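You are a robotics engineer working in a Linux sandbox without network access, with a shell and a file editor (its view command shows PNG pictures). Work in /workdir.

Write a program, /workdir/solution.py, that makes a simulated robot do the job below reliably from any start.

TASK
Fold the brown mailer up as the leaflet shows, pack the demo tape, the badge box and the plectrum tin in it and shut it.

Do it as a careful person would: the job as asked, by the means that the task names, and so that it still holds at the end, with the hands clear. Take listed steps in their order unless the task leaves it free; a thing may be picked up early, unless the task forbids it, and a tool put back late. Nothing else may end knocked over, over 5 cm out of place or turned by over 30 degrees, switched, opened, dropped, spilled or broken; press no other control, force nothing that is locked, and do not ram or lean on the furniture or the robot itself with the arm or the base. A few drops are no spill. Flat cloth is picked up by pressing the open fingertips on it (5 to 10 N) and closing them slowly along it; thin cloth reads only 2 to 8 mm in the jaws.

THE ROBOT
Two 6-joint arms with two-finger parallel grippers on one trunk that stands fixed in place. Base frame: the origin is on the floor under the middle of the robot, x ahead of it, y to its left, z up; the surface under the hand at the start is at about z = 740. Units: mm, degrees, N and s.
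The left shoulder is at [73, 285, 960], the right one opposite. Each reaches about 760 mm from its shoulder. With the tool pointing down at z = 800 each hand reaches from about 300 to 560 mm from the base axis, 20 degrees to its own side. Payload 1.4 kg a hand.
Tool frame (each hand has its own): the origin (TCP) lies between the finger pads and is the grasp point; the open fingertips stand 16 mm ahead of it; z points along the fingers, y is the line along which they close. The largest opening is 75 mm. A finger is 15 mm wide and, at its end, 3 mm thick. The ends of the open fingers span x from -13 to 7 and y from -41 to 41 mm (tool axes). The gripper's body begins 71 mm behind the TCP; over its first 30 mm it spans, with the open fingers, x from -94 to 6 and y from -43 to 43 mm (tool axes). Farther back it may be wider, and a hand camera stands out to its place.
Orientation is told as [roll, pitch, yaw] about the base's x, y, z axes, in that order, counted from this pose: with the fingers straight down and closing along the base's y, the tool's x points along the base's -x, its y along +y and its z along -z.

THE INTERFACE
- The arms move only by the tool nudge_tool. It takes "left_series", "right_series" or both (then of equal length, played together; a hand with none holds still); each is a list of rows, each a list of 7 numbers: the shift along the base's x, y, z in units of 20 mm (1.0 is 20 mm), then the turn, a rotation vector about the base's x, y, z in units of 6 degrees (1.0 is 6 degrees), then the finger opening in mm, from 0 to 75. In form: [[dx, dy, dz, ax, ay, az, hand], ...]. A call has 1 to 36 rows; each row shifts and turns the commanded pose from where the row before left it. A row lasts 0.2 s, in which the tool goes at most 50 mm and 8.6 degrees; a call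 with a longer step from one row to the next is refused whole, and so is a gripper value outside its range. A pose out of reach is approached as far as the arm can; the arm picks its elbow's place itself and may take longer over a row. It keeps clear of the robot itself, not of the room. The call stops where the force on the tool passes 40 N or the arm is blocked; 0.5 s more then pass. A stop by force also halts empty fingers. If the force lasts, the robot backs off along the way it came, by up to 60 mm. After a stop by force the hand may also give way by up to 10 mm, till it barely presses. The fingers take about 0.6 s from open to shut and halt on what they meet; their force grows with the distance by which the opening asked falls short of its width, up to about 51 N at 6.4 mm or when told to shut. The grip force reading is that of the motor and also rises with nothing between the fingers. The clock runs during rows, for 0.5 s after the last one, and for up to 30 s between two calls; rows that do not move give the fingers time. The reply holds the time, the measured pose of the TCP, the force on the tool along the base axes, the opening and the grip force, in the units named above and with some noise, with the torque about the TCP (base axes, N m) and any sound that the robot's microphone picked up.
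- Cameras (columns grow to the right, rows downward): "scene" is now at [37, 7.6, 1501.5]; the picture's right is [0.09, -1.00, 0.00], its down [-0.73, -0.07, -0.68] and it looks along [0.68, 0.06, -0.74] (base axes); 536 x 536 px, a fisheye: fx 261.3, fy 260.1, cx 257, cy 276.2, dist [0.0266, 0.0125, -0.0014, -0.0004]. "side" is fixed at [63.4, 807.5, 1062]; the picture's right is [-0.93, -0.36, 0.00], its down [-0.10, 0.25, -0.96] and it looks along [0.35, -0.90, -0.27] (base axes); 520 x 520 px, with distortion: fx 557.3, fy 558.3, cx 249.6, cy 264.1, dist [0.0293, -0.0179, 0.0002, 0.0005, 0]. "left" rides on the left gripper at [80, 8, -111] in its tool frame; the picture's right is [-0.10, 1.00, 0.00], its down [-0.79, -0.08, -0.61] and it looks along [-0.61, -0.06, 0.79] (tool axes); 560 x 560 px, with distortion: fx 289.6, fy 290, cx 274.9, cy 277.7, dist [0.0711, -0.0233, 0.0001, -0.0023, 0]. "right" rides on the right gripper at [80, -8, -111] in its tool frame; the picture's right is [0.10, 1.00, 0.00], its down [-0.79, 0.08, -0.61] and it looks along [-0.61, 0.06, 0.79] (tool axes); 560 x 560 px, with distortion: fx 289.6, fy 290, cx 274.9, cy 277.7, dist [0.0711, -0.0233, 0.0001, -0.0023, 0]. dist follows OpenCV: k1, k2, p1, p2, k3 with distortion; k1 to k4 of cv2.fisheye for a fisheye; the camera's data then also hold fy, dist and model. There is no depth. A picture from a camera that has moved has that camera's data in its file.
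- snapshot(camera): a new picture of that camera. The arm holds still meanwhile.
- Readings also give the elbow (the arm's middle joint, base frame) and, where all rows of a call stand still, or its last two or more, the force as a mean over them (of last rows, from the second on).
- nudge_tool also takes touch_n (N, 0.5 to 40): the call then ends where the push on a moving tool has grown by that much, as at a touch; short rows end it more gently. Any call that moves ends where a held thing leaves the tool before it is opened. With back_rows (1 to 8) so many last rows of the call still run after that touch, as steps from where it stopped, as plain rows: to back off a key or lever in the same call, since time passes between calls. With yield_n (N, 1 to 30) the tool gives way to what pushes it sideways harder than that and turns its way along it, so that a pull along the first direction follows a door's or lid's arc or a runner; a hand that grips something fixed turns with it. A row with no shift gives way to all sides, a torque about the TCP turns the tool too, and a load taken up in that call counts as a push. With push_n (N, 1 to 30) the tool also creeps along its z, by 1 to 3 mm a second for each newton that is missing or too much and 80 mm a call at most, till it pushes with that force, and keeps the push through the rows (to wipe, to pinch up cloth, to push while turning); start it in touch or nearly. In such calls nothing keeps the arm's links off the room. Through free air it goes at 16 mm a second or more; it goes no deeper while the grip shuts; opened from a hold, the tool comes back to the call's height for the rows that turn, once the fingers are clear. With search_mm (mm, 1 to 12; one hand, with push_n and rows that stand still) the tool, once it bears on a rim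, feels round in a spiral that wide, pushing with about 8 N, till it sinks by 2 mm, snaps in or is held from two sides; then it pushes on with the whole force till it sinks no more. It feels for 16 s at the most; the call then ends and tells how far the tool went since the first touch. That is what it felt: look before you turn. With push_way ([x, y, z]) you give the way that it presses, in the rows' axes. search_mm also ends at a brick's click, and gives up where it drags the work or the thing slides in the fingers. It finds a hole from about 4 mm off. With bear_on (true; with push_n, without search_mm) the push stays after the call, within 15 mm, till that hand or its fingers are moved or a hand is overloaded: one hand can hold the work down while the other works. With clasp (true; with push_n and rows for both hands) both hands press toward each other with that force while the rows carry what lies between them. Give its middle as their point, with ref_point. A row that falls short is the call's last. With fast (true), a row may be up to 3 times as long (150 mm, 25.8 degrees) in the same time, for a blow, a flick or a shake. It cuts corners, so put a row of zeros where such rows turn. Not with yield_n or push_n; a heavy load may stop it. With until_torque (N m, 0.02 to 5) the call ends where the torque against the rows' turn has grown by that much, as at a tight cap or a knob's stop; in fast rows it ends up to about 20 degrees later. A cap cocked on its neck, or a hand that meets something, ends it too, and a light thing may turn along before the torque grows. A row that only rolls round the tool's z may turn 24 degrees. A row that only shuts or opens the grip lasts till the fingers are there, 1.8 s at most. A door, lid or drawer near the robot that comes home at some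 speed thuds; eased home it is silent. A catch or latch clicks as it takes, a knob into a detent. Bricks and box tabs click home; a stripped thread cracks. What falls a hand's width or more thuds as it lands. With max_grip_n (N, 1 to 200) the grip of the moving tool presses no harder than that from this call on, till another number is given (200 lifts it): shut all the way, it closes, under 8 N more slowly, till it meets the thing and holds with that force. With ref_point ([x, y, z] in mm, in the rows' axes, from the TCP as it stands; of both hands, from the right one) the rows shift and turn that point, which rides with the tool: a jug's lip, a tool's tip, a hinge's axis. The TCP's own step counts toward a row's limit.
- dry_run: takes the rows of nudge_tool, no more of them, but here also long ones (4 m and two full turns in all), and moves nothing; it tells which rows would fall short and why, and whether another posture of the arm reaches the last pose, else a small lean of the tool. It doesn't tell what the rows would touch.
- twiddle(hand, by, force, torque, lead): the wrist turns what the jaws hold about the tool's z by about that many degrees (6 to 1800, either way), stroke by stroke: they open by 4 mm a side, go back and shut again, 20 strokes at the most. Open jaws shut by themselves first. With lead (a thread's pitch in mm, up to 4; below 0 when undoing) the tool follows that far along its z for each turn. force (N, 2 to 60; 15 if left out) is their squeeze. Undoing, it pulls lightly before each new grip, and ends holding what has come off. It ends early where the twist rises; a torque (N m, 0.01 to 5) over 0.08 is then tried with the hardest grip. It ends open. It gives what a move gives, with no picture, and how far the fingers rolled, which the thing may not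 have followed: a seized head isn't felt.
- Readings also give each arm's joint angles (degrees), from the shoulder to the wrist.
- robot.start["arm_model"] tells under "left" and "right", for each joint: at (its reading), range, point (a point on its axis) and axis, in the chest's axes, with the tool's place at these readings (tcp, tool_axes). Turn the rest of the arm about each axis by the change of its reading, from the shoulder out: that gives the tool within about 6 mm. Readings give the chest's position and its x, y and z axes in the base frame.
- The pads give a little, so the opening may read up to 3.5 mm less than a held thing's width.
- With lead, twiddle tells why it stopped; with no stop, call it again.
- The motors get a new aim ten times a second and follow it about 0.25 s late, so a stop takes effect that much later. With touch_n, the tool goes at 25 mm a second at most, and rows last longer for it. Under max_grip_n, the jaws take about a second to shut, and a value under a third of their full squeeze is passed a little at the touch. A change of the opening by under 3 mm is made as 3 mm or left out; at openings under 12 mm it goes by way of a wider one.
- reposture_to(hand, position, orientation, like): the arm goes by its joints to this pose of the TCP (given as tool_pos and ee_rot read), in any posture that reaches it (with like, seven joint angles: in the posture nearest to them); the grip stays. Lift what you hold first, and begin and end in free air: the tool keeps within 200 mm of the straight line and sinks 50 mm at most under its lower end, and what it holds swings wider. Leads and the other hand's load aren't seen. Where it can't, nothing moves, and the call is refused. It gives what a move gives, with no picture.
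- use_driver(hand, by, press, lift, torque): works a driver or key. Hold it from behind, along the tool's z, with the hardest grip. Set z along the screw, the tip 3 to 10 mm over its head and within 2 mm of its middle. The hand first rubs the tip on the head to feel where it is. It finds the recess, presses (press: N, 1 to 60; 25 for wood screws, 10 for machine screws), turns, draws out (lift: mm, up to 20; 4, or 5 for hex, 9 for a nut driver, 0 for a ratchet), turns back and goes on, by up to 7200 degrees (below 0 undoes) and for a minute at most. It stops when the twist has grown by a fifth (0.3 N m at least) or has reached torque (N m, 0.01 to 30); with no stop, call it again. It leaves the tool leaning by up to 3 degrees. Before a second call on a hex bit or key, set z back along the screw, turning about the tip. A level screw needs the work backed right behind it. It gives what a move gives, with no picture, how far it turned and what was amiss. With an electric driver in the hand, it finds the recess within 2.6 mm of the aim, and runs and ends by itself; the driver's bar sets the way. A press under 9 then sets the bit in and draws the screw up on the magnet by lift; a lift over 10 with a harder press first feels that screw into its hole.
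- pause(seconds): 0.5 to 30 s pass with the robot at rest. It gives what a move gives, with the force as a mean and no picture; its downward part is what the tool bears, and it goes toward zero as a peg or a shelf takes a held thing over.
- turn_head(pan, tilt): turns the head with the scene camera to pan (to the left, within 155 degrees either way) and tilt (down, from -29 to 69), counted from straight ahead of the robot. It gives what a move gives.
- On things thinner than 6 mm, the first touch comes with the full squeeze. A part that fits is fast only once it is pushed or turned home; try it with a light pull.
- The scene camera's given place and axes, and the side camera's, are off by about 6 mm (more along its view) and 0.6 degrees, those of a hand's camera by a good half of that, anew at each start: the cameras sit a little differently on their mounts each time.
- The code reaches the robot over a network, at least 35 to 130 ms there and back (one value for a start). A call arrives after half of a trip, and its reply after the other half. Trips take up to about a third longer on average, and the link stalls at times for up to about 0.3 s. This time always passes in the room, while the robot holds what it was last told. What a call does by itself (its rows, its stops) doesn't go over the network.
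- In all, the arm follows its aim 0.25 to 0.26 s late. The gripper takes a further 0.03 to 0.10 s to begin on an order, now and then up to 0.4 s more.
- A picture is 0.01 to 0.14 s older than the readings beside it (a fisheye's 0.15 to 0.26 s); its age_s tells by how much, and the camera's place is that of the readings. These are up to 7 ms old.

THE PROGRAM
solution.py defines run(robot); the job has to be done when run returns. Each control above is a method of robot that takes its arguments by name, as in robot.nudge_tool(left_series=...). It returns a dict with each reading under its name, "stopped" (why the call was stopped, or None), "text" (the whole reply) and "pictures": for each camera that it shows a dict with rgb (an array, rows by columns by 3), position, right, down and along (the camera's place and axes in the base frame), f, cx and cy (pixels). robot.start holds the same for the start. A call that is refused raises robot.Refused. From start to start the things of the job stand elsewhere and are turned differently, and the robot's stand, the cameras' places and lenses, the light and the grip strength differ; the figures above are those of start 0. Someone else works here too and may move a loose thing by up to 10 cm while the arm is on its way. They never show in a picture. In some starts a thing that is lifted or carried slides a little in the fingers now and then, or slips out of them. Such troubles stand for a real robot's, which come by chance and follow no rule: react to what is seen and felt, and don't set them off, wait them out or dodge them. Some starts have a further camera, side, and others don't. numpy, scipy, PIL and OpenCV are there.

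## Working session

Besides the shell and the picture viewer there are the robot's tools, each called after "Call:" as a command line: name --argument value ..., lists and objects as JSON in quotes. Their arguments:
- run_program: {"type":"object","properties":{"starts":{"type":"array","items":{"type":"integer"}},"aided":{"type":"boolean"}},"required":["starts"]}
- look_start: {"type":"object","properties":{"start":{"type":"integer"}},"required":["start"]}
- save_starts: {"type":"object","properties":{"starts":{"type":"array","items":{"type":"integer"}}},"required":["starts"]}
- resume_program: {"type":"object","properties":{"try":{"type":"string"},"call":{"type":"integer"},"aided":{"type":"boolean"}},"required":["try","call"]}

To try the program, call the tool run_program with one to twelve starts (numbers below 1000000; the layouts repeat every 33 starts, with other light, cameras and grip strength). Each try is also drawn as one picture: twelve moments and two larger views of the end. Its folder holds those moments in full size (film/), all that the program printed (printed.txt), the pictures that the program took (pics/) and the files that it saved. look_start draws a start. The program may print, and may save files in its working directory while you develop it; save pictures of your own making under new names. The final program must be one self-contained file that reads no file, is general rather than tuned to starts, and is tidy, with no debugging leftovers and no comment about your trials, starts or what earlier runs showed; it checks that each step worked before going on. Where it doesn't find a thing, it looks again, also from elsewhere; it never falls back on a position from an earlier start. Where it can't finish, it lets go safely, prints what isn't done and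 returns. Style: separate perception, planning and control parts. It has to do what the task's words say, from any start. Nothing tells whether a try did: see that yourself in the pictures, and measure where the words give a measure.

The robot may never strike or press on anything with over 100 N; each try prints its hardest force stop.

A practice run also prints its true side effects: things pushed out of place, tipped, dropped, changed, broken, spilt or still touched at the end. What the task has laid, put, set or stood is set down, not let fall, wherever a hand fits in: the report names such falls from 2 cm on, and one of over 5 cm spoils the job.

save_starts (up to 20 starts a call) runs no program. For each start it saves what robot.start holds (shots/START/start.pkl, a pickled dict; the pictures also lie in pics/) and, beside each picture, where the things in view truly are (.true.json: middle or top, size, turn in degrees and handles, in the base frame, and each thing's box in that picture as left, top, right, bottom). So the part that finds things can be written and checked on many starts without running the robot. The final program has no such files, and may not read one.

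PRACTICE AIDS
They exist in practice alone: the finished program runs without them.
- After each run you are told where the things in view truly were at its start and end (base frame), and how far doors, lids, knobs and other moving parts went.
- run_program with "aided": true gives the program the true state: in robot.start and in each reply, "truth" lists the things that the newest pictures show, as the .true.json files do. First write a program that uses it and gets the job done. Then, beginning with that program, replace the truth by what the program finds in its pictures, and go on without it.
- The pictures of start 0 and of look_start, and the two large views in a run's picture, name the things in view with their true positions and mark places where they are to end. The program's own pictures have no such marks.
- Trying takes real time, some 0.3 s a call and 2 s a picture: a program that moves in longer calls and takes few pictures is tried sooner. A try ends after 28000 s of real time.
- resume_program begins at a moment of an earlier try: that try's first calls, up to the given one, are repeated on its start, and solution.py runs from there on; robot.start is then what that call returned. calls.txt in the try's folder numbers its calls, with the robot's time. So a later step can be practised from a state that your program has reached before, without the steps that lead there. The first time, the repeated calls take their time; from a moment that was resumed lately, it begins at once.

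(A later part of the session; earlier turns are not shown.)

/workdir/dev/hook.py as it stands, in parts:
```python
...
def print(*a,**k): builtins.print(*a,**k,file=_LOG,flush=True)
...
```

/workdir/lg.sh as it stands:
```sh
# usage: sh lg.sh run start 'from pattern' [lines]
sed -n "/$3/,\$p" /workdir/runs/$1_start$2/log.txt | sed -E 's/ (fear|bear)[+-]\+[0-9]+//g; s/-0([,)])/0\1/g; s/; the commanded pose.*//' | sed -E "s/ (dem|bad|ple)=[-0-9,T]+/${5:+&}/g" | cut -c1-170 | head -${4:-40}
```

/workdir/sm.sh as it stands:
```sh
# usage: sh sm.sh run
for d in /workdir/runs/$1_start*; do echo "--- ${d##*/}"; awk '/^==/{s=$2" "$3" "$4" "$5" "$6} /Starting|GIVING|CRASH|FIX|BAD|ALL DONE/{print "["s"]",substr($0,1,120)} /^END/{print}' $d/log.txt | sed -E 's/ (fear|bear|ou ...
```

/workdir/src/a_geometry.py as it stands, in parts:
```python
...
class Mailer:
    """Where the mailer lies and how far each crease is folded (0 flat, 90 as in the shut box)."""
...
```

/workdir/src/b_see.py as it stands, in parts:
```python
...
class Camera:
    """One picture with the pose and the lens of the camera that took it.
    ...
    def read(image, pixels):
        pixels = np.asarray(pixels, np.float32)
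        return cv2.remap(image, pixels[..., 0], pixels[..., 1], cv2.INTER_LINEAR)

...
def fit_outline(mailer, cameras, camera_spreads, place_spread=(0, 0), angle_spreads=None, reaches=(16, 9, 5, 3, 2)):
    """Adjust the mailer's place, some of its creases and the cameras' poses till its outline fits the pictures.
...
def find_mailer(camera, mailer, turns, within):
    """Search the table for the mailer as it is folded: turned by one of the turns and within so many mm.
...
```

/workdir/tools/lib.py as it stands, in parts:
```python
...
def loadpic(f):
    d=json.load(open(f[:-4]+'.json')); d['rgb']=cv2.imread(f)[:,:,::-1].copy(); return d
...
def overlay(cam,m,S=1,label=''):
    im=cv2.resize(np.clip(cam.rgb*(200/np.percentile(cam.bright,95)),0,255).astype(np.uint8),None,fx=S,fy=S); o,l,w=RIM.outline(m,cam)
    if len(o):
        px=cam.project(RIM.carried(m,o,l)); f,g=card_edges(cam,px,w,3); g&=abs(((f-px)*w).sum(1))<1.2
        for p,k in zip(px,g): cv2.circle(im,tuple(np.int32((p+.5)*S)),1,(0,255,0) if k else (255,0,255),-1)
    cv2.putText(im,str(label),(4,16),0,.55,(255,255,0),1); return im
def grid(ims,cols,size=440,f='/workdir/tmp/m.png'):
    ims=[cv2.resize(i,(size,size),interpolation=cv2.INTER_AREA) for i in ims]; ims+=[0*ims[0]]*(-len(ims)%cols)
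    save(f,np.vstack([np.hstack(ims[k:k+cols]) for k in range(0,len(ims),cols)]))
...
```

Call:
run_program --starts '[10,12,13,15,17,19,20]' --aided true

```text
start 10: the program ran to its end; ended at 990 s after 505 calls; force stops 1, the hardest at 40 N; side effects: none; picture: runs/094_start10/film.png
truly, at the start (base frame, mm): brown mailer middle [260.0, 15.0, 741.0], turned -89.0 degrees; demo tape middle [422.0, 324.0, 775.0], turned -79.0 degrees; brown mailer inside top [264.0, 15.0, 743.0], turned -89.0 degrees; badge box middle [454.0, -234.0, 749.0], turned -63.0 degrees; plectrum tin middle [213.0, -385.0, 748.0], turned 77.0 degrees; brown mailer left back ear middle [351.0, 128.0, 741.0], turned to 0.0 degrees (shut 90.0, open 0.0); brown mailer left outer wall middle [259.0, 142.0, 741.0], turned to -0.0 degrees (shut 90.0, open 0.0); brown mailer right inner wall middle [262.0, -192.0, 741.0], turned to 0.0 degrees (shut 90.0, open 0.0); brown mailer right wall top middle [262.0, -153.0, 741.0], turned to 0.0 degrees (shut 90.0, open 0.0); brown mailer back wall middle [353.0, 15.0, 741.0], turned to -0.0 degrees (shut 90.0, open 0.0); brown mailer left wall top middle [259.0, 182.0, 741.0], turned to 0.0 degrees (shut 90.0, open 0.0); brown mailer right back ear middle [353.0, -97.0, 741.0], turned to 0.0 degrees (shut 90.0, open 0.0); brown mailer right outer wall middle [261.0, -113.0, 741.0], turned to -0.0 degrees (shut 90.0, open 0.0); brown mailer left lid wing middle [443.0, 123.0, 741.0], turned to 0.0 degrees (shut 90.0, open 0.0); brown mailer left inner wall middle [258.0, 221.0, 741.0], turned to 0.0 degrees (shut 90.0, open 0.0); brown mailer left front ear middle [168.0, 126.0, 741.0], turned to -0.0 degrees (shut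 90.0, open 0.0)
truly, at the end (base frame, mm): brown mailer middle [424.0, 4.0, 741.0], turned -89.0 degrees; demo tape middle [455.0, 3.0, 778.0], turned -89.0 degrees; brown mailer inside top [428.0, 4.0, 743.0], turned -89.0 degrees; badge box middle [407.0, -28.0, 752.0], turned 1.0 degrees; plectrum tin middle [408.0, 30.0, 751.0], turned 0.0 degrees; brown mailer left wall top middle [423.0, 91.0, 815.0], turned to 83.9 degrees (shut 90.0, open 0.0); brown mailer right wall top middle [426.0, -84.0, 815.0], turned to 89.2 degrees (shut 90.0, open 0.0)
truly, parts that move: brown mailer left back ear turns from 90 (shut) to 0 (open) degrees: 0 at the start, -27.8 to 150.3 on the way, 89.5 at the end; brown mailer left outer wall turns from 90 (shut) to 0 (open) degrees: -0 at the start, -2.6 to 90.3 on the way, 89.7 at the end; brown mailer right inner wall turns from 90 (shut) to 0 (open) degrees: 0 at the start, 0 to 106.2 on the way, 90.2 at the end; brown mailer right wall top turns from 90 (shut) to 0 (open) degrees: 0 at the start, -0.4 to 99.5 on the way, 89.2 at the end; brown mailer back wall turns from 90 (shut) to 0 (open) degrees: -0 at the start, -0.1 to 148.5 on the way, 90.7 at the end; brown mailer left wall top turns from 90 (shut) to 0 (open) degrees: 0 at the start, -0.5 to 98.8 on the way, 83.9 at the end; brown mailer right back ear turns from 90 (shut) to 0 (open) degrees: 0 at the start, -10.9 to 151.1 on the way, 89.5 at the end; brown mailer right outer wall turns from 90 (shut) to 0 (open) degrees: -0 at the start, -2.6 to 90.3 on the way, 89.6 at the end

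start 12: the program ran to its end; ended at 940 s after 480 calls; force stops 0; side effects: none; picture: runs/094_start12/film.png
truly, at the start (base frame, mm): brown mailer middle [475.0, -1.0, 741.0], turned 163.0 degrees; demo tape middle [356.0, 215.0, 775.0], turned -83.0 degrees; brown mailer inside top [474.0, -5.0, 743.0], turned 163.0 degrees; badge box middle [373.0, -391.0, 749.0], turned -104.0 degrees; plectrum tin middle [585.0, -425.0, 748.0], turned 106.0 degrees; brown mailer right wall top middle [315.0, 46.0, 741.0], turned to 0.0 degrees (shut 90.0, open 0.0); brown mailer right inner wall middle [277.0, 57.0, 741.0], turned to 0.0 degrees (shut 90.0, open 0.0); brown mailer right outer wall middle [353.0, 35.0, 741.0], turned to -0.0 degrees (shut 90.0, open 0.0); brown mailer right front ear middle [393.0, 119.0, 741.0], turned to -0.0 degrees (shut 90.0, open 0.0); brown mailer right back ear middle [341.0, -57.0, 741.0], turned to 0.0 degrees (shut 90.0, open 0.0); brown mailer tuck flap middle [398.0, -262.0, 741.0], turned to -0.0 degrees (shut 90.0, open 0.0); brown mailer right lid wing middle [321.0, -147.0, 741.0], turned to 0.0 degrees (shut 90.0, open 0.0); brown mailer front wall middle [501.0, 88.0, 741.0], turned to 0.0 degrees (shut 90.0, open 0.0); brown mailer lid middle [423.0, -178.0, 741.0], turned to -0.0 degrees (shut 90.0, open 0.0); brown mailer back wall middle [449.0, -91.0, 741.0], turned to -0.0 degrees (shut 90.0, open 0.0); brown mailer left lid wing middle [525.0, -208.0, 741.0], turned to 0.0 degrees (shut 90.0, open 0.0)
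truly, at the end (base frame, mm): brown mailer middle [427.0, 2.0, 741.0], turned -89.0 degrees; demo tape middle [455.0, 2.0, 778.0], turned -90.0 degrees; brown mailer inside top [431.0, 2.0, 743.0], turned -89.0 degrees; badge box middle [414.0, -29.0, 752.0], turned 1.0 degrees; plectrum tin middle [413.0, 31.0, 751.0], turned -179.0 degrees; brown mailer left wall top middle [426.0, 90.0, 815.0], turned to 90.1 degrees (shut 90.0, open 0.0); brown mailer right wall top middle [428.0, -86.0, 815.0], turned to 85.4 degrees (shut 90.0, open 0.0)
truly, parts that move: brown mailer right wall top turns from 90 (shut) to 0 (open) degrees: 0 at the start, -0.3 to 99.6 on the way, 85.4 at the end; brown mailer right inner wall turns from 90 (shut) to 0 (open) degrees: 0 at the start, 0 to 110 on the way, 94 at the end; brown mailer right outer wall turns from 90 (shut) to 0 (open) degrees: -0 at the start, -0.5 to 90.3 on the way, 89.6 at the end; brown mailer right front ear turns from 90 (shut) to 0 (open) degrees: -0 at the start, -72.9 to 152.6 on the way, 89.5 at the end; brown mailer right back ear turns from 90 (shut) to 0 (open) degrees: 0 at the start, -22.9 to 151.2 on the way, 89.5 at the end; brown mailer tuck flap turns from 90 (shut) to 0 (open) degrees: -0 at the start, -0 to 112.3 on the way, 90.5 at the end; brown mailer right lid wing turns from 90 (shut) to 0 (open) degrees: 0 at the start, -2.3 to 167.6 on the way, 96.5 at the end; brown mailer front wall turns from 90 (shut) to 0 (open) degrees: 0 at the start, 0 to 159.7 on the way, 89.4 at the end

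start 13: the program ran to its end; ended at 930 s after 465 calls; force stops 0; side effects: none; picture: runs/094_start13/film.png
truly, at the start (base frame, mm): brown mailer middle [408.0, 77.0, 741.0], turned 6.0 degrees; demo tape middle [469.0, 474.0, 775.0], turned -79.0 degrees; brown mailer inside top [408.0, 81.0, 743.0], turned 6.0 degrees; badge box middle [336.0, -187.0, 749.0], turned -54.0 degrees; plectrum tin middle [514.0, -131.0, 748.0], turned -92.0 degrees; brown mailer back wall middle [399.0, 170.0, 741.0], turned to -0.0 degrees (shut 90.0, open 0.0); brown mailer left back ear middle [287.0, 158.0, 741.0], turned to 0.0 degrees (shut 90.0, open 0.0); brown mailer lid middle [390.0, 261.0, 741.0], turned to -0.0 degrees (shut 90.0, open 0.0); brown mailer left lid wing middle [284.0, 250.0, 741.0], turned to 0.0 degrees (shut 90.0, open 0.0); brown mailer left outer wall middle [281.0, 65.0, 741.0], turned to -0.0 degrees (shut 90.0, open 0.0); brown mailer left front ear middle [305.0, -25.0, 741.0], turned to -0.0 degrees (shut 90.0, open 0.0); brown mailer right back ear middle [511.0, 179.0, 741.0], turned to 0.0 degrees (shut 90.0, open 0.0); brown mailer left wall top middle [241.0, 61.0, 741.0], turned to 0.0 degrees (shut 90.0, open 0.0); brown mailer tuck flap middle [382.0, 348.0, 741.0], turned to -0.0 degrees (shut 90.0, open 0.0); brown mailer right lid wing middle [496.0, 271.0, 741.0], turned to 0.0 degrees (shut 90.0, open 0.0); brown mailer left inner wall middle [202.0, 57.0, 741.0], turned to 0.0 degrees (shut 90.0, open 0.0)
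truly, at the end (base frame, mm): brown mailer middle [424.0, -2.0, 741.0], turned -90.0 degrees; demo tape middle [456.0, 2.0, 778.0], turned -90.0 degrees; brown mailer inside top [428.0, -2.0, 743.0], turned -90.0 degrees; badge box middle [410.0, -33.0, 752.0], turned 1.0 degrees; plectrum tin middle [411.0, 28.0, 751.0], turned -179.0 degrees; brown mailer left wall top middle [423.0, 86.0, 814.0], turned to 90.7 degrees (shut 90.0, open 0.0); brown mailer right wall top middle [424.0, -90.0, 815.0], turned to 88.3 degrees (shut 90.0, open 0.0)
truly, parts that move: brown mailer back wall turns from 90 (shut) to 0 (open) degrees: -0 at the start, -0.1 to 147.6 on the way, 90.4 at the end; brown mailer left back ear turns from 90 (shut) to 0 (open) degrees: 0 at the start, -26.2 to 152.2 on the way, 89.5 at the end; brown mailer lid turns from 90 (shut) to 0 (open) degrees: -0 at the start, -90.7 to 89.3 on the way, 89 at the end; brown mailer left lid wing turns from 90 (shut) to 0 (open) degrees: 0 at the start, -1.7 to 154.5 on the way, 92.9 at the end; brown mailer left outer wall turns from 90 (shut) to 0 (open) degrees: -0 at the start, -0.9 to 90.3 on the way, 89.6 at the end; brown mailer left front ear turns from 90 (shut) to 0 (open) degrees: -0 at the start, -71.5 to 151.7 on the way, 89.5 at the end; brown mailer right back ear turns from 90 (shut) to 0 (open) degrees: 0 at the start, -10.1 to 151.1 on the way, 89.5 at the end; brown mailer left wall top turns from 90 (shut) to 0 (open) degrees: 0 at the start, -0.4 to 99.5 on the way, 90.7 at the end

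start 15: the program ran to its end; ended at 995 s after 519 calls; force stops 0; side effects: none; picture: runs/094_start15/film.png
truly, at the start (base frame, mm): brown mailer middle [402.0, 8.0, 741.0], turned -106.0 degrees; demo tape middle [538.0, 387.0, 775.0], turned -91.0 degrees; brown mailer inside top [406.0, 7.0, 743.0], turned -106.0 degrees; badge box middle [587.0, -323.0, 749.0], turned -105.0 degrees; plectrum tin middle [456.0, -254.0, 748.0], turned 50.0 degrees; brown mailer left front ear middle [345.0, 141.0, 741.0], turned to -0.0 degrees (shut 90.0, open 0.0); brown mailer front wall middle [313.0, 33.0, 741.0], turned to -0.0 degrees (shut 90.0, open 0.0); brown mailer left outer wall middle [437.0, 130.0, 741.0], turned to -0.0 degrees (shut 90.0, open 0.0); brown mailer left wall top middle [448.0, 169.0, 741.0], turned to 0.0 degrees (shut 90.0, open 0.0); brown mailer left inner wall middle [458.0, 206.0, 741.0], turned to 0.0 degrees (shut 90.0, open 0.0); brown mailer right front ear middle [283.0, -76.0, 741.0], turned to -0.0 degrees (shut 90.0, open 0.0); brown mailer left back ear middle [521.0, 91.0, 741.0], turned to 0.0 degrees (shut 90.0, open 0.0); brown mailer back wall middle [492.0, -18.0, 741.0], turned to -0.0 degrees (shut 90.0, open 0.0); brown mailer right outer wall middle [367.0, -115.0, 741.0], turned to -0.0 degrees (shut 90.0, open 0.0); brown mailer right wall top middle [357.0, -153.0, 741.0], turned to 0.0 degrees (shut 90.0, open 0.0); brown mailer right back ear middle [460.0, -126.0, 741.0], turned to 0.0 degrees (shut 90.0, open 0.0)
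truly, at the end (base frame, mm): brown mailer middle [424.0, 2.0, 741.0], turned -90.0 degrees; demo tape middle [455.0, 3.0, 778.0], turned -90.0 degrees; brown mailer inside top [428.0, 2.0, 743.0], turned -90.0 degrees; badge box middle [410.0, -28.0, 752.0], turned -180.0 degrees; plectrum tin middle [411.0, 30.0, 751.0], turned 0.0 degrees; brown mailer right wall top middle [425.0, -86.0, 815.0], turned to 89.0 degrees (shut 90.0, open 0.0); brown mailer left wall top middle [423.0, 90.0, 814.0], turned to 92.1 degrees (shut 90.0, open 0.0)
truly, parts that move: brown mailer left front ear turns from 90 (shut) to 0 (open) degrees: -0 at the start, -73.5 to 152.4 on the way, 89.5 at the end; brown mailer front wall turns from 90 (shut) to 0 (open) degrees: -0 at the start, -0 to 159.9 on the way, 89.3 at the end; brown mailer left outer wall turns from 90 (shut) to 0 (open) degrees: -0 at the start, -0.1 to 90.3 on the way, 89.6 at the end; brown mailer left wall top turns from 90 (shut) to 0 (open) degrees: 0 at the start, -0.5 to 98.7 on the way, 92.1 at the end; brown mailer left inner wall turns from 90 (shut) to 0 (open) degrees: 0 at the start, 0 to 111.3 on the way, 87.3 at the end; brown mailer right front ear turns from 90 (shut) to 0 (open) degrees: -0 at the start, -73.5 to 152 on the way, 89.5 at the end; brown mailer left back ear turns from 90 (shut) to 0 (open) degrees: 0 at the start, -9.3 to 151.1 on the way, 89.5 at the end; brown mailer back wall turns from 90 (shut) to 0 (open) degrees: -0 at the start, -0.1 to 147.2 on the way, 91 at the end

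start 17: the program ran to its end; ended at 526 s after 264 calls; force stops 1, the hardest at 40 N; side effects: mo box left side is still touched; mo box left inner is still touched; picture: runs/094_start17/film.png
truly, at the start (base frame, mm): brown mailer middle [453.0, 12.0, 741.0], turned -163.0 degrees; demo tape middle [421.0, 356.0, 775.0], turned -58.0 degrees; brown mailer inside top [454.0, 8.0, 743.0], turned -163.0 degrees; badge box middle [322.0, -183.0, 749.0], turned 43.0 degrees; plectrum tin middle [550.0, -342.0, 748.0], turned -107.0 degrees; brown mailer right lid wing middle [407.0, -196.0, 741.0], turned to 0.0 degrees (shut 90.0, open 0.0); brown mailer right back ear middle [373.0, -109.0, 741.0], turned to 0.0 degrees (shut 90.0, open 0.0); brown mailer right front ear middle [318.0, 66.0, 741.0], turned to -0.0 degrees (shut 90.0, open 0.0); brown mailer right wall top middle [293.0, -38.0, 741.0], turned to 0.0 degrees (shut 90.0, open 0.0); brown mailer right inner wall middle [256.0, -50.0, 741.0], turned to 0.0 degrees (shut 90.0, open 0.0); brown mailer right outer wall middle [331.0, -26.0, 741.0], turned to -0.0 degrees (shut 90.0, open 0.0); brown mailer lid middle [508.0, -164.0, 741.0], turned to -0.0 degrees (shut 90.0, open 0.0); brown mailer front wall middle [425.0, 100.0, 741.0], turned to 0.0 degrees (shut 90.0, open 0.0); brown mailer back wall middle [481.0, -77.0, 741.0], turned to -0.0 degrees (shut 90.0, open 0.0); brown mailer tuck flap middle [535.0, -248.0, 741.0], turned to -0.0 degrees (shut 90.0, open 0.0); brown mailer left front ear middle [533.0, 133.0, 741.0], turned to -0.0 degrees (shut 90.0, open 0.0)
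truly, at the end (base frame, mm): brown mailer middle [307.0, 311.0, 1052.0], turned -74.0 degrees; demo tape middle [412.0, 467.0, 775.0], turned -46.0 degrees; brown mailer inside top [311.0, 312.0, 1051.0], turned -74.0 degrees; badge box middle [330.0, -469.0, 749.0], turned 0.0 degrees; plectrum tin middle [527.0, -469.0, 748.0], turned 180.0 degrees; brown mailer left wall top middle [320.0, 394.0, 1130.0], turned to 71.6 degrees (shut 90.0, open 0.0); brown mailer left inner wall middle [305.0, 386.0, 1099.0], turned to 99.2 degrees (shut 90.0, open 0.0); brown mailer left outer wall middle [301.0, 397.0, 1098.0], turned to 89.4 degrees (shut 90.0, open 0.0); brown mailer left back ear middle [333.0, 405.0, 1082.0], turned to 89.4 degrees (shut 90.0, open 0.0); brown mailer left front ear middle [273.0, 384.0, 1113.0], turned to 89.4 degrees (shut 90.0, open 0.0); brown mailer back wall middle [376.0, 329.0, 1055.0], turned to 81.8 degrees (shut 90.0, open 0.0); brown mailer front wall middle [276.0, 292.0, 1111.0], turned to 86.1 degrees (shut 90.0, open 0.0); brown mailer left lid wing middle [422.0, 446.0, 1108.0], turned to -1.3 degrees (shut 90.0, open 0.0); brown mailer lid middle [451.0, 344.0, 1093.0], turned to -45.1 degrees (shut 90.0, open 0.0); brown mailer right back ear middle [380.0, 237.0, 1055.0], turned to 86.7 degrees (shut 90.0, open 0.0); brown mailer right front ear middle [321.0, 216.0, 1086.0], turned to 87.0 degrees (shut 90.0, open 0.0)
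truly, parts that move: brown mailer right lid wing turns from 90 (shut) to 0 (open) degrees: 0 at the start, -1.6 to 1.8 on the way, -1.2 at the end; brown mailer right back ear turns from 90 (shut) to 0 (open) degrees: 0 at the start, -27.5 to 151.7 on the way, 86.7 at the end; brown mailer right front ear turns from 90 (shut) to 0 (open) degrees: -0 at the start, -69.8 to 152.2 on the way, 87 at the end; brown mailer right wall top turns from 90 (shut) to 0 (open) degrees: 0 at the start, -0.5 to 0.9 on the way, 0.5 at the end; brown mailer right inner wall turns from 90 (shut) to 0 (open) degrees: 0 at the start, -0.1 to 1.3 on the way, 0.5 at the end; brown mailer right outer wall turns from 90 (shut) to 0 (open) degrees: -0 at the start, -1.9 to 8.9 on the way, 0.9 at the end; brown mailer lid turns from 90 (shut) to 0 (open) degrees: -0 at the start, -90.7 to 6.3 on the way, -45.1 at the end; brown mailer front wall turns from 90 (shut) to 0 (open) degrees: 0 at the start, 0 to 158.8 on the way, 86.1 at the end

start 19: the program ran to its end; ended at 577 s after 314 calls; force stops 0; side effects: none; picture: runs/094_start19/film.png
truly, at the start (base frame, mm): brown mailer middle [475.0, -191.0, 741.0], turned -32.0 degrees; demo tape middle [486.0, 314.0, 775.0], turned -103.0 degrees; brown mailer inside top [477.0, -187.0, 743.0], turned -32.0 degrees; badge box middle [400.0, -389.0, 749.0], turned 74.0 degrees; plectrum tin middle [659.0, -475.0, 748.0], turned 25.0 degrees; brown mailer left inner wall middle [299.0, -82.0, 741.0], turned to -0.0 degrees (shut 90.0, open 0.0); brown mailer left wall top middle [333.0, -103.0, 741.0], turned to -0.0 degrees (shut 90.0, open 0.0); brown mailer front wall middle [426.0, -270.0, 741.0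], turned to 0.0 degrees (shut 90.0, open 0.0); brown mailer left outer wall middle [367.0, -124.0, 741.0], turned to -0.0 degrees (shut 90.0, open 0.0); brown mailer left front ear middle [331.0, -210.0, 741.0], turned to -0.0 degrees (shut 90.0, open 0.0); brown mailer left back ear middle [427.0, -54.0, 741.0], turned to 0.0 degrees (shut 90.0, open 0.0); brown mailer right front ear middle [523.0, -328.0, 741.0], turned to -0.0 degrees (shut 90.0, open 0.0); brown mailer left lid wing middle [481.0, 22.0, 741.0], turned to 0.0 degrees (shut 90.0, open 0.0); brown mailer back wall middle [524.0, -111.0, 741.0], turned to -0.0 degrees (shut 90.0, open 0.0); brown mailer right outer wall middle [584.0, -258.0, 741.0], turned to -0.0 degrees (shut 90.0, open 0.0); brown mailer lid middle [572.0, -34.0, 741.0], turned to -0.0 degrees (shut 90.0, open 0.0)
truly, at the end (base frame, mm): brown mailer middle [370.0, -9.0, 741.0], turned -91.0 degrees; demo tape middle [447.0, 468.0, 775.0], turned -66.0 degrees; brown mailer inside top [374.0, -9.0, 743.0], turned -91.0 degrees; badge box middle [400.0, -474.0, 749.0], turned 179.0 degrees; plectrum tin middle [525.0, -469.0, 748.0], turned -4.0 degrees; brown mailer right inner wall middle [365.0, -215.0, 742.0], turned to 0.4 degrees (shut 90.0, open 0.0); brown mailer left inner wall middle [375.0, 198.0, 742.0], turned to 0.3 degrees (shut 90.0, open 0.0); brown mailer right lid wing middle [486.0, -118.0, 840.0], turned to -0.3 degrees (shut 90.0, open 0.0); brown mailer right wall top middle [366.0, -176.0, 742.0], turned to -0.4 degrees (shut 90.0, open 0.0); brown mailer left lid wing middle [491.0, 95.0, 840.0], turned to -1.4 degrees (shut 90.0, open 0.0); brown mailer left wall top middle [374.0, 159.0, 742.0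], turned to -0.3 degrees (shut 90.0, open 0.0)
truly, parts that move: brown mailer left inner wall turns from 90 (shut) to 0 (open) degrees: -0 at the start, -0.1 to 0.6 on the way, 0.3 at the end; brown mailer left wall top turns from 90 (shut) to 0 (open) degrees: -0 at the start, -0.4 to -0 on the way, -0.3 at the end; brown mailer front wall turns from 90 (shut) to 0 (open) degrees: 0 at the start, 0 to 159.9 on the way, 89.4 at the end; brown mailer left outer wall turns from 90 (shut) to 0 (open) degrees: -0 at the start, -0.7 to 0.5 on the way, 0.2 at the end; brown mailer left front ear turns from 90 (shut) to 0 (open) degrees: -0 at the start, -73.5 to 153 on the way, 87.6 at the end; brown mailer left back ear turns from 90 (shut) to 0 (open) degrees: 0 at the start, -29.1 to 151.7 on the way, 86.7 at the end; brown mailer right front ear turns from 90 (shut) to 0 (open) degrees: -0 at the start, -73.5 to 153.6 on the way, 87.9 at the end; brown mailer left lid wing turns from 90 (shut) to 0 (open) degrees: 0 at the start, -1.7 to 2.8 on the way, -1.4 at the end

start 20: the program ran to its end; ended at 106 s after 70 calls; force stops 0; side effects: none; picture: runs/094_start20/film.png
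truly, at the start (base frame, mm): brown mailer middle [483.0, -103.0, 741.0], turned 92.0 degrees; demo tape middle [487.0, 357.0, 775.0], turned -109.0 degrees; brown mailer inside top [479.0, -103.0, 743.0], turned 92.0 degrees; badge box middle [274.0, -334.0, 749.0], turned -122.0 degrees; plectrum tin middle [373.0, -411.0, 748.0], turned -139.0 degrees; brown mailer right lid wing middle [295.0, -4.0, 741.0], turned to 0.0 degrees (shut 90.0, open 0.0); brown mailer left lid wing middle [303.0, -217.0, 741.0], turned to 0.0 degrees (shut 90.0, open 0.0); brown mailer right back ear middle [387.0, 6.0, 741.0], turned to 0.0 degrees (shut 90.0, open 0.0); brown mailer left back ear middle [396.0, -219.0, 741.0], turned to 0.0 degrees (shut 90.0, open 0.0); brown mailer lid middle [298.0, -110.0, 741.0], turned to -0.0 degrees (shut 90.0, open 0.0); brown mailer tuck flap middle [211.0, -114.0, 741.0], turned to -0.0 degrees (shut 90.0, open 0.0); brown mailer back wall middle [390.0, -107.0, 741.0], turned to -0.0 degrees (shut 90.0, open 0.0); brown mailer left wall top middle [489.0, -270.0, 741.0], turned to 0.0 degrees (shut 90.0, open 0.0); brown mailer left outer wall middle [488.0, -230.0, 741.0], turned to -0.0 degrees (shut 90.0, open 0.0); brown mailer right wall top middle [476.0, 64.0, 741.0], turned to 0.0 degrees (shut 90.0, open 0.0); brown mailer right outer wall middle [478.0, 24.0, 741.0], turned to -0.0 degrees (shut 90.0, open 0.0)
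truly, at the end (base frame, mm): brown mailer middle [483.0, -103.0, 741.0], turned 92.0 degrees; demo tape middle [487.0, 357.0, 775.0], turned -109.0 degrees; brown mailer inside top [479.0, -103.0, 743.0], turned 92.0 degrees; badge box middle [274.0, -334.0, 749.0], turned -122.0 degrees; plectrum tin middle [373.0, -411.0, 748.0], turned -139.0 degrees; brown mailer left lid wing middle [303.0, -217.0, 741.0], turned to 0.0 degrees (shut 90.0, open 0.0); brown mailer left back ear middle [396.0, -219.0, 741.0], turned to 0.0 degrees (shut 90.0, open 0.0); brown mailer left inner wall middle [491.0, -309.0, 741.0], turned to 0.0 degrees (shut 90.0, open 0.0); brown mailer left wall top middle [489.0, -270.0, 741.0], turned to 0.0 degrees (shut 90.0, open 0.0); brown mailer left outer wall middle [488.0, -230.0, 741.0], turned to -0.0 degrees (shut 90.0, open 0.0)
truly, parts that move: brown mailer right lid wing turns from 90 (shut) to 0 (open) degrees: 0 at the start, 0 to 0 on the way, 0 at the end; brown mailer left lid wing turns from 90 (shut) to 0 (open) degrees: 0 at the start, 0 to 0 on the way, 0 at the end; brown mailer right back ear turns from 90 (shut) to 0 (open) degrees: 0 at the start, 0 to 0 on the way, 0 at the end; brown mailer left back ear turns from 90 (shut) to 0 (open) degrees: 0 at the start, 0 to 0 on the way, 0 at the end; brown mailer lid turns from 90 (shut) to 0 (open) degrees: -0 at the start, -0 to -0 on the way, -0 at the end; brown mailer tuck flap turns from 90 (shut) to 0 (open) degrees: -0 at the start, -0 to -0 on the way, -0 at the end; brown mailer back wall turns from 90 (shut) to 0 (open) degrees: -0 at the start, -0 to -0 on the way, -0 at the end; brown mailer left wall top turns from 90 (shut) to 0 (open) degrees: 0 at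 the start, 0 to 0 on the way, 0 at the end
```

```bash
cd /workdir; sh sm.sh 094 | head -70
```

```text
--- 094_start10
[108 fold the front wall] Starting over: the right hand does not reach [635. -60. 757.].
[259 roll the left wall] Starting over: stopped in row 3 (right hand): the force on the tool passed its limit at 40 N (the readings are from afte
[478 shut the lid sim] ALL DONE
END front=89 back=91 lid=89 flap=91 top+=89 inner+=90 wing+=91 top-=84 inner-=96 wing-=91 @=424,4,-89 dem=455,3,778,-89 bad=407,-28,752,1 ple=408,30,751,0 sim 990 real 2167
--- 094_start12
[335 pack the demo tape] Starting over: the demo tape is not where it was.
[335 pack the demo tape] Starting over: the demo tape is not where it was.
[453 shut the lid sim] ALL DONE
END front=89 back=90 lid=89 flap=90 top+=85 inner+=94 wing+=96 top-=90 inner-=89 wing-=91 @=427,2,-89 dem=455,2,778,-90 bad=414,-29,752,1 ple=413,31,751,-179 sim 940 real 2131
--- 094_start13
[296 pack the plectrum tin] Starting over: stopped in row 5 (right hand): the held thing left the tool
[438 shut the lid sim] ALL DONE
END front=89 back=90 lid=89 flap=91 top+=88 inner+=91 wing+=98 top-=91 inner-=89 wing-=93 @=424,-2,-90 dem=456,2,778,-90 bad=410,-33,752,1 ple=411,28,751,-179 sim 929 real 2146
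--- 094_start15
[492 shut the lid sim] ALL DONE
END front=89 back=91 lid=89 flap=91 top+=89 inner+=90 wing+=96 top-=92 inner-=87 wing-=89 @=424,2,-90 dem=455,3,778,-90 bad=410,-28,752,-180 ple=411,30,751,0 sim 995 real 2127
--- 094_start17
[226 roll the left wall] Starting over: stopped in row 2 (left hand): the force on the tool passed its limit at 40 N (the readings are from after
[226 roll the left wall] 260 SURVEY 140/703=0.20 4.7s d (228,-68,50) base+6 back-31 outer-+7 top-+18 inner--10 BAD 
[226 roll the left wall] 262 SURVEY 37/290=0.13 2.0s d (107,-122,-3) base-46 back-14 outer--41 top--40 inner--29 BAD 
[226 roll the left wall] GIVING UP roll the left wall the mailer cannot be made out
END base=-29 front=86 back=82 lid=-45 fear+=87 bear+=87 outer+=1 wing+=-1 fear-=89 bear-=89 outer-=89 top-=72 inner-=99 wing-=-1 @=307,311,-74 T29 dem=412,467,775,-46 bad=330,-469,749,0 ple=527,-469,748,180 sim 526 real 1352
--- 094_start19
[201 fold the back wall] 210 GLANCE 81/239=0.34 0.2s d (4,-0,0) back-6 fear--7 BAD 
[267 turn the left ears] 288 SURVEY 666/901=0.74 0.4s d (-2,-2,0) front+8 fear--124 bear-+3 BAD 
[267 turn the left ears] Starting over: the left hand has no hold of the front ear.
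[267 turn the left ears] 300 SURVEY 679/906=0.75 0.4s d (-2,-2,0) front+8 fear--122 bear-+3 BAD 
[267 turn the left ears] Starting over: the left hand has no hold of the front ear.
[267 turn the left ears] 312 SURVEY 691/909=0.76 0.4s d (-3,-1,0) front+10 fear--109 bear-+4 BAD 
[267 turn the left ears] GIVING UP turn the left ears in it did not work in 3 attempts
END front=89 back=78 lid=-48 fear+=88 bear+=86 fear-=88 bear-=87 wing-=-1 @=370,-9,-91 dem=447,468,775,-66 bad=400,-474,749,179 ple=525,-469,748,-4 sim 577 real 1313
--- 094_start20
[0 find the mailer sim] GIVING UP find the mailer the flat blank cannot be made out
END @=483,-103,92 dem=487,357,775,-109 bad=274,-334,749,-122 ple=373,-411,748,-139 sim 106 real 266
```

```bash
cd /workdir; sh lg.sh 094 17 'roll the left' 42; echo; cat runs/094_start20/log.txt | cut -c1-200
```

```text
== 226 roll the left wall sim 449 real 1124
227 drag r(400,-35,357) F(0,1,0) e(-3,-4,-1) r(-1,0,0) w0.0  
228 pinch l(24,-62,48) F(1,0,1) e(0,-3,0) r(0,0,0) w50.0  
229 pinch l(24,-57,49) F(0,0,0) e(-1,-2,1) r(0,0,0) w2.4 front=88 back=77 @=359,1,-92 
230 track l(24,-59,50) F(-2,-1,0) e(-2,0,2) r(0,0,0) w2.4 front=86 back=76 @=380,1,-91 T1 
231 let_go l(27,-62,111) F(-3,0,-1) e(1,0,3) r(0,0,0) w50.5 @=380,1,-91 
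232 pose_both l(-240,-11,240) F(0,0,0) e(-1,-1,1) r(0,0,0) w50.5 r(243,3,240) F(0,1,0) e(2,5,1) r(2,-1,0) w0.0  
235 SURVEY 884/944=0.94 0.2s d (-2,0,0)  
236 pinch r(85,38,55) F(0,0,0) e(-2,-1,1) r(0,0,0) w40.0  
237 pinch r(87,39,55) F(0,0,0) e(-2,0,1) r(0,0,0) w2.2 bear+=90 @=380,3,-91 
238 approach r(95,27,48) F(-2,2,2) e(0,-1,-1) r(0,0,0) w1.9 l(-274,-15,79) F(0,0,1) e(0,0,-1) r(0,0,0) w0.0 back=88 bear+=89 outer+=9 @=381,2,-92 T9 
239 scoop l(-218,-13,15) F(0,0,-1) e(-2,0,1) r(0,0,0) w0.0 @=381,1,-92 T9 
240 set_down r(88,25,48) F(3,-3,12) e(2,-2,-2) r(-1,-1,-1) w2.2 bear+=90 outer+=1 outer-=10 top-=6 inner-=5 @=382,0,-92 
242 GLANCE 255/319=0.80 0.1s d (-1,0,0) outer--10  
243 fold l(-83,19,125) F(-1,1,0) e(1,-2,2) r(0,0,0) w55.9 back=89 bear+=89 fear-=90 bear-=90 outer-=90 top-=8 inner-=7 @=382,1,-92 T1 
244 fold l(-49,21,94) F(-2,0,2) e(-4,0,-2) r(0,1,1) w55.9 back=88 top-=57 inner-=13 @=382,1,-92 
245 fold l(-56,22,37) F(0,-1,2) e(-1,0,3) r(0,0,0) w34.3 top-=99 inner-=48 
246 squeeze l(-79,24,31) F(0,-3,5) e(0,2,7) r(1,0,0) w24.8 inner-=62 @=382,0,-92 
247 squeeze l(-87,24,35) F(1,2,-3) e(0,2,1) r(0,0,1) w8.4 back=87 bear+=90 outer+=0 top-=69 inner-=111 
248 push_home l(-86,23,34) F(0,0,5) e(1,1,6) r(1,-1,0) w8.4 top-=68 inner-=112 
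249 push_home l(-86,22,30) F(-3,-10,24) e(1,1,12) r(2,0,0) w8.4 top-=69 inner-=111 
250 push_home l(-87,18,24) F(-2,-12,31) e(0,-4,7) r(1,1,0) w8.6 top-=70 inner-=110 
251 press_tight l(-87,24,34) F(-1,-3,5) e(0,5,12) r(2,0,0) w8.6 back=88 @=383,1,-93 T1 
252 press_tight l(-87,18,24) F(-2,-12,29) e(0,-1,7) r(1,1,0) w8.6 back=87 @=383,1,-93 
253 slacken l(-86,22,26) F(-1,0,5) e(-2,3,9) r(2,0,0) w12.7 top-=69 inner-=109 @=385,1,-92  <stopped in row 2 (left hand): the force on the tool passed its limit at 40 N 
Starting over: stopped in row 2 (left hand): the force on the tool passed its limit at 40 N (the readings are from after the stop)
254 back_out l(-78,16,51) F(4,6,-7) e(-15,-3,-16) r(-2,2,3) w14.6 back=86 bear+=96 outer+=5 inner-=110 @=355,23,-83 T6 
256 back_out r(95,34,102) F(-1,0,-1) e(2,-3,-2) r(0,0,0) w27.3 back=82 bear+=87 outer+=1 fear-=89 bear-=89 outer-=89 top-=71 inner-=102 @=344,5,-89 T5  <stopped in row 2 
257 pose_both l(-78,77,241) F(0,1,0) e(6,1,2) r(1,-1,0) w13.2 r(384,176,235) F(0,0,0) e(-1,-1,-4) r(0,0,0) w27.3 base=-61 top-=72 inner-=100 @=310,167,-102 T61 
260 SURVEY 140/703=0.20 4.7s d (228,-68,50) base+6 back-31 outer-+7 top-+18 inner--10 BAD 
261 pose_both l(-79,44,362) F(1,1,-2) e(3,-5,4) r(0,-1,0) w13.2 r(685,-175,357) F(-1,0,0) e(-2,-3,-1) r(-1,1,0) w27.3 base=-29 inner-=99 @=307,310,-74 T29 
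262 SURVEY 37/290=0.13 2.0s d (107,-122,-3) base-46 back-14 outer--41 top--40 inner--29 BAD 
GIVING UP roll the left wall the mailer cannot be made out
263 pose_both l(-78,44,362) F(0,0,-1) e(3,-5,3) r(0,-1,0) w13.2 r(686,-173,360) F(0,-1,-2) e(-2,-1,1) r(-1,1,0) w27.3 @=307,311,-74 T29 
END base=-29 front=86 back=82 lid=-45 fear+=87 bear+=87 outer+=1 wing+=-1 fear-=89 bear-=89 outer-=89 top-=72 inner-=99 wing-=-1 @=307,311,-74 T29 sim 526 real 1352

== 0 find the mailer sim 0 real 0
2 pose_both @=483,-103,92 dem=487,357,775,-109 bad=274,-334,749,-122 ple=373,-411,748,-139 
12 ITEM demo tape scene (-16,-7,4) 
12 ITEM badge box scene (-11,12,2) 
12 ITEM plectrum tin scene (-13,15,0) 
GIVING UP find the mailer the flat blank cannot be made out
END @=483,-103,92 dem=487,357,775,-109 bad=274,-334,749,-122 ple=373,-411,748,-139 sim 106 real 266
```

```bash
cd /workdir; sh lg.sh 094 10 'roll the left' 24; echo; sh lg.sh 094 10 'fold the front' 26
```

```text
== 259 roll the left wall sim 500 real 1206
260 drag l(-402,-33,363) F(1,0,0) e(1,-1,4) r(1,0,0) w30.0  
261 pinch r(-24,-61,51) F(-2,0,0) e(-1,-4,3) r(0,0,0) w49.8  
262 pinch r(-25,-56,51) F(1,0,0) e(0,-3,3) r(0,0,0) w2.7 back=77 @=355,-2,-89 
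263 track r(-26,-58,51) F(2,-2,0) e(1,-3,3) r(-1,-1,0) w2.7 front=87 back=76 @=378,-1,-90 
264 let_go r(-25,-59,111) F(0,0,0) e(1,-1,3) r(-1,0,0) w50.5 @=378,0,-90 
268 SURVEY 857/934=0.92 0.2s d (1,0,0)  
269 pinch r(88,38,57) F(0,0,0) e(0,-3,2) r(0,0,0) w39.5  
270 pinch r(85,38,57) F(0,0,1) e(0,-3,3) r(0,0,0) w1.9 bear+=89 @=379,-2,-91 
271 approach r(93,24,51) F(-1,1,2) e(1,-4,1) r(-1,0,0) w1.9 l(-277,-14,81) F(0,0,1) e(0,-3,1) r(0,0,0) w0.0 back=88 outer+=9 @=380,-3,-91 T9 
272 scoop l(-220,-12,15) F(0,0,0) e(0,-2,1) r(0,0,0) w0.0  
273 set_down r(87,23,49) F(1,-2,11) e(1,-5,0) r(-1,0,0) w1.9 bear+=90 outer+=1 outer-=9 top-=6 inner-=5 @=380,-2,-91 
275 GLANCE 229/284=0.81 0.1s d (-1,1,0) outer--9  
276 fold l(-85,10,125) F(-1,1,0) e(1,-4,2) r(0,0,-1) w55.9 back=89 bear+=87 fear-=90 bear-=90 outer-=90 top-=7 inner-=6 @=384,-1,-93 
277 fold l(-47,13,95) F(-2,0,2) e(-2,-3,-2) r(0,0,0) w55.9 back=88 top-=56 inner-=14 @=384,0,-93 
278 fold l(-58,14,38) F(1,-1,3) e(0,0,3) r(0,0,0) w34.6 top-=99 inner-=48 @=384,-1,-93 
279 squeeze l(-80,15,31) F(-1,-1,5) e(0,1,7) r(1,0,0) w25.1 inner-=63 
280 squeeze l(-86,15,33) F(0,-1,-1) e(4,2,-1) r(1,0,0) w8.7 back=87 bear+=89 outer+=0 top-=70 inner-=110 @=386,-3,-92  <stopped in row 3 (right hand): the force on the to
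Starting over: stopped in row 3 (right hand): the force on the tool passed its limit at 40 N (the readings are from after the stop)
281 back_out l(-84,-29,74) F(0,2,-1) e(1,1,-1) r(0,0,0) w33.4 front=86 top-=69 @=386,-3,-93 
282 back_out r(90,2,106) F(-1,2,-1) e(3,2,1) r(0,0,-1) w27.0 bear+=86 
283 pose_both l(-243,-21,237) F(1,-2,0) e(1,1,-1) r(0,0,0) w33.4 r(238,7,237) F(0,1,0) e(3,3,-2) r(0,-1,0) w27.0  
286 SURVEY 800/904=0.88 0.2s d (0,0,0) back-1 outer-+1 top-+22 inner--20  
287 pinch r(89,27,50) F(1,-2,0) e(2,-4,0) r(-1,0,0) w39.9 lid=-46 

== 108 fold the front wall sim 164 real 386
109 approach l(3,257,-1) F(0,0,8) e(0,-5,-3) r(-1,0,0) w0.0 r(201,-4,-1) F(0,0,10) e(0,-2,-2) r(0,0,0) w0.0  
110 slide l(-54,195,-1) F(3,4,6) e(-2,-3,-2) r(0,0,0) w0.0 r(298,66,-7) F(6,-20,22) e(21,-152,-8) r(-32,-4,-3) w0.0 @=238,12,-59 
110 shove r(298,66,-7) F(6,-20,22) e(42,-303,-8) r(-32,-4,-3) w0.0  
Starting over: the right hand does not reach [635. -60. 757.].
111 back_out l(-56,195,62) F(-1,-1,-2) e(-1,0,1) r(0,0,0) w0.0 @=239,12,-59 
112 back_out r(273,187,51) F(1,1,1) e(2,-3,-4) r(-1,0,0) w0.0  
116 SURVEY 517/639=0.81 0.7s d (-1,0,0)  
117 approach l(-2,259,-1) F(0,0,8) e(-2,-2,-3) r(0,1,0) w0.0 r(199,-4,-2) F(1,0,9) e(-1,-3,-3) r(0,0,0) w0.0  
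118 slide l(-41,228,-1) F(5,3,4) e(-5,-3,-2) r(-1,1,0) w0.0 r(286,60,-5) F(3,-14,15) e(4,-82,-7) r(-17,0,-3) w0.0 @=260,-41,-40 
119 shove r(268,95,-13) F(3,-13,17) e(-11,-128,-15) r(-27,3,-2) w0.0  
120 leave l(-34,232,92) F(0,0,0) e(1,1,0) r(0,0,0) w0.0 r(286,138,87) F(0,0,0) e(4,-4,-4) r(0,0,0) w0.0  
124 SURVEY 541/642=0.84 0.3s d (0,1,0)  
125 approach l(-2,260,-1) F(-1,-1,8) e(-2,-3,-3) r(0,0,0) w0.0 r(197,-2,-2) F(0,0,8) e(-2,-3,-3) r(0,0,0) w0.0  
126 slide l(-59,224,-1) F(4,3,6) e(-1,2,-2) r(0,0,0) w0.0 r(242,66,-4) F(2,-7,9) e(0,-19,-6) r(-3,1,-2) w0.0 wing-=1 @=316,-62,-31 
127 shove r(242,67,-5) F(1,-13,11) e(1,-37,-6) r(-7,1,-2) w0.0  
128 leave l(-59,224,93) F(0,-1,-1) e(0,2,1) r(0,0,0) w0.0 r(243,82,88) F(1,1,-1) e(2,-2,-4) r(0,0,0) w0.0 @=317,-62,-31 
132 SURVEY 587/689=0.85 0.3s d (0,0,0)  
133 approach l(-3,260,-1) F(-1,0,7) e(-2,-2,-3) r(0,1,0) w0.0 r(59,-90,-1) F(1,1,9) e(-2,-2,-3) r(0,0,0) w0.0  
134 slide l(-26,248,0) F(4,0,7) e(-23,-3,-2) r(-1,5,0) w0.0 r(103,-85,-1) F(-4,-2,4) e(10,6,-3) r(2,-2,0) w0.0 @=345,-90,-9 
135 shove l(-24,249,-1) F(-1,-1,6) e(-44,-5,-2) r(-1,9,0) w0.0  
136 leave l(-3,247,92) F(0,0,-1) e(0,-3,1) r(-1,0,0) w0.0 r(91,-93,90) F(0,0,-1) e(-2,-2,-1) r(0,0,0) w0.0 @=345,-89,-9 
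140 SURVEY 616/680=0.91 0.1s d (1,0,0)  
141 approach l(-2,261,-1) F(0,0,7) e(-2,-1,-2) r(0,0,0) w0.0 r(58,-89,-2) F(0,-1,9) e(-3,-2,-3) r(0,0,0) w0.0  
142 slide l(-12,257,-1) F(1,0,1) e(-22,-2,-2) r(0,4,0) w0.0 r(70,-87,-1) F(-2,-2,6) e(13,7,-3) r(2,-3,0) w0.0 @=367,-100,-1 
143 shove l(-12,258,-1) F(-1,-1,6) e(-43,-2,-2) r(0,9,0) w0.0 r(70,-88,-1) F(1,0,4) e(25,13,-3) r(3,-5,0) w0.0  
```

```bash
cd /workdir; cat > tmp/t.py <<'E'
exec(open('/workdir/tools/lib.py').read())
fs=sorted(glob.glob('/workdir/runs/094_start20/pics/*_scene.png'))[1:]; ims=[]
for f in fs:
    c=Camera(loadpic(f)); rough,s=find_mailer(c,Mailer(400,0,0),range(0,360,4),1000); fit=fit_outline(rough,[c],[(0,0)],(20,6))
    print(f[-14:],rough.pos,rough.yaw,round(s,2),fit.mailer.pos,round(fit.mailer.yaw),fit.matched,fit.expected,c.tint)
    ims.append(overlay(c,fit.mailer,2)[300:900,250:850])
    if len(ims)==1: ims.append(np.dstack([np.clip(c.warmth*500+60,0,255)]*3).astype(np.uint8)[150:450,125:425])
grid(ims[:4],2,500)
E
python3 tmp/t.py; for f in runs/079*/log.txt runs/086*/log.txt runs/094*/log.txt; do echo -n "${f:5:11}:$(grep -c ' slide ' $f) "; done
```

```text
/003_scene.png [465.   -95.   741.35] 92.0 0.81 [466.83 -98.74 741.35] 92 102 301 (np.float32(0.09223265), np.float32(0.0046641007))
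/006_scene.png [465.   -95.   741.35] 92.0 0.81 [467.79 -99.29 741.35] 92 116 301 (np.float32(0.09198729), np.float32(0.0047482476))
/009_scene.png [465.   -95.   741.35] 92.0 0.81 [468.78 -99.23 741.35] 92 110 302 (np.float32(0.09170682), np.float32(0.004820809))
/012_scene.png [465.   -95.   741.35] 92.0 0.82 [469.96 -99.2  741.35] 92 121 302 (np.float32(0.09153858), np.float32(0.004941197))
/080_scene.png [465.   -95.   741.35] 92.0 0.82 [469.85 -99.24 741.35] 92 120 302 (np.float32(0.091477476), np.float32(0.00492445))
/082_scene.png [465.   -95.   741.35] 92.0 0.82 [469.82 -99.17 741.35] 92 120 302 (np.float32(0.091456056), np.float32(0.0048994794))
079_start0/:1 079_start1/:1 079_start10:0 079_start11:2 079_start5/:1 079_start6/:24 079_start7/:24 079_start8/:1 086_start10:0 086_start12:0 086_start13:0 086_start14:1 086_start15:0 086_start16:2 086_start17:0 086_start18:2 086_start19:0 086_start6/:2 086_start7/:2 086_start9/:2 094_start10:5 094_start12:2 094_start13:2 094_start15:3 094_start17:1 094_start19:2 094_start20:0 
```

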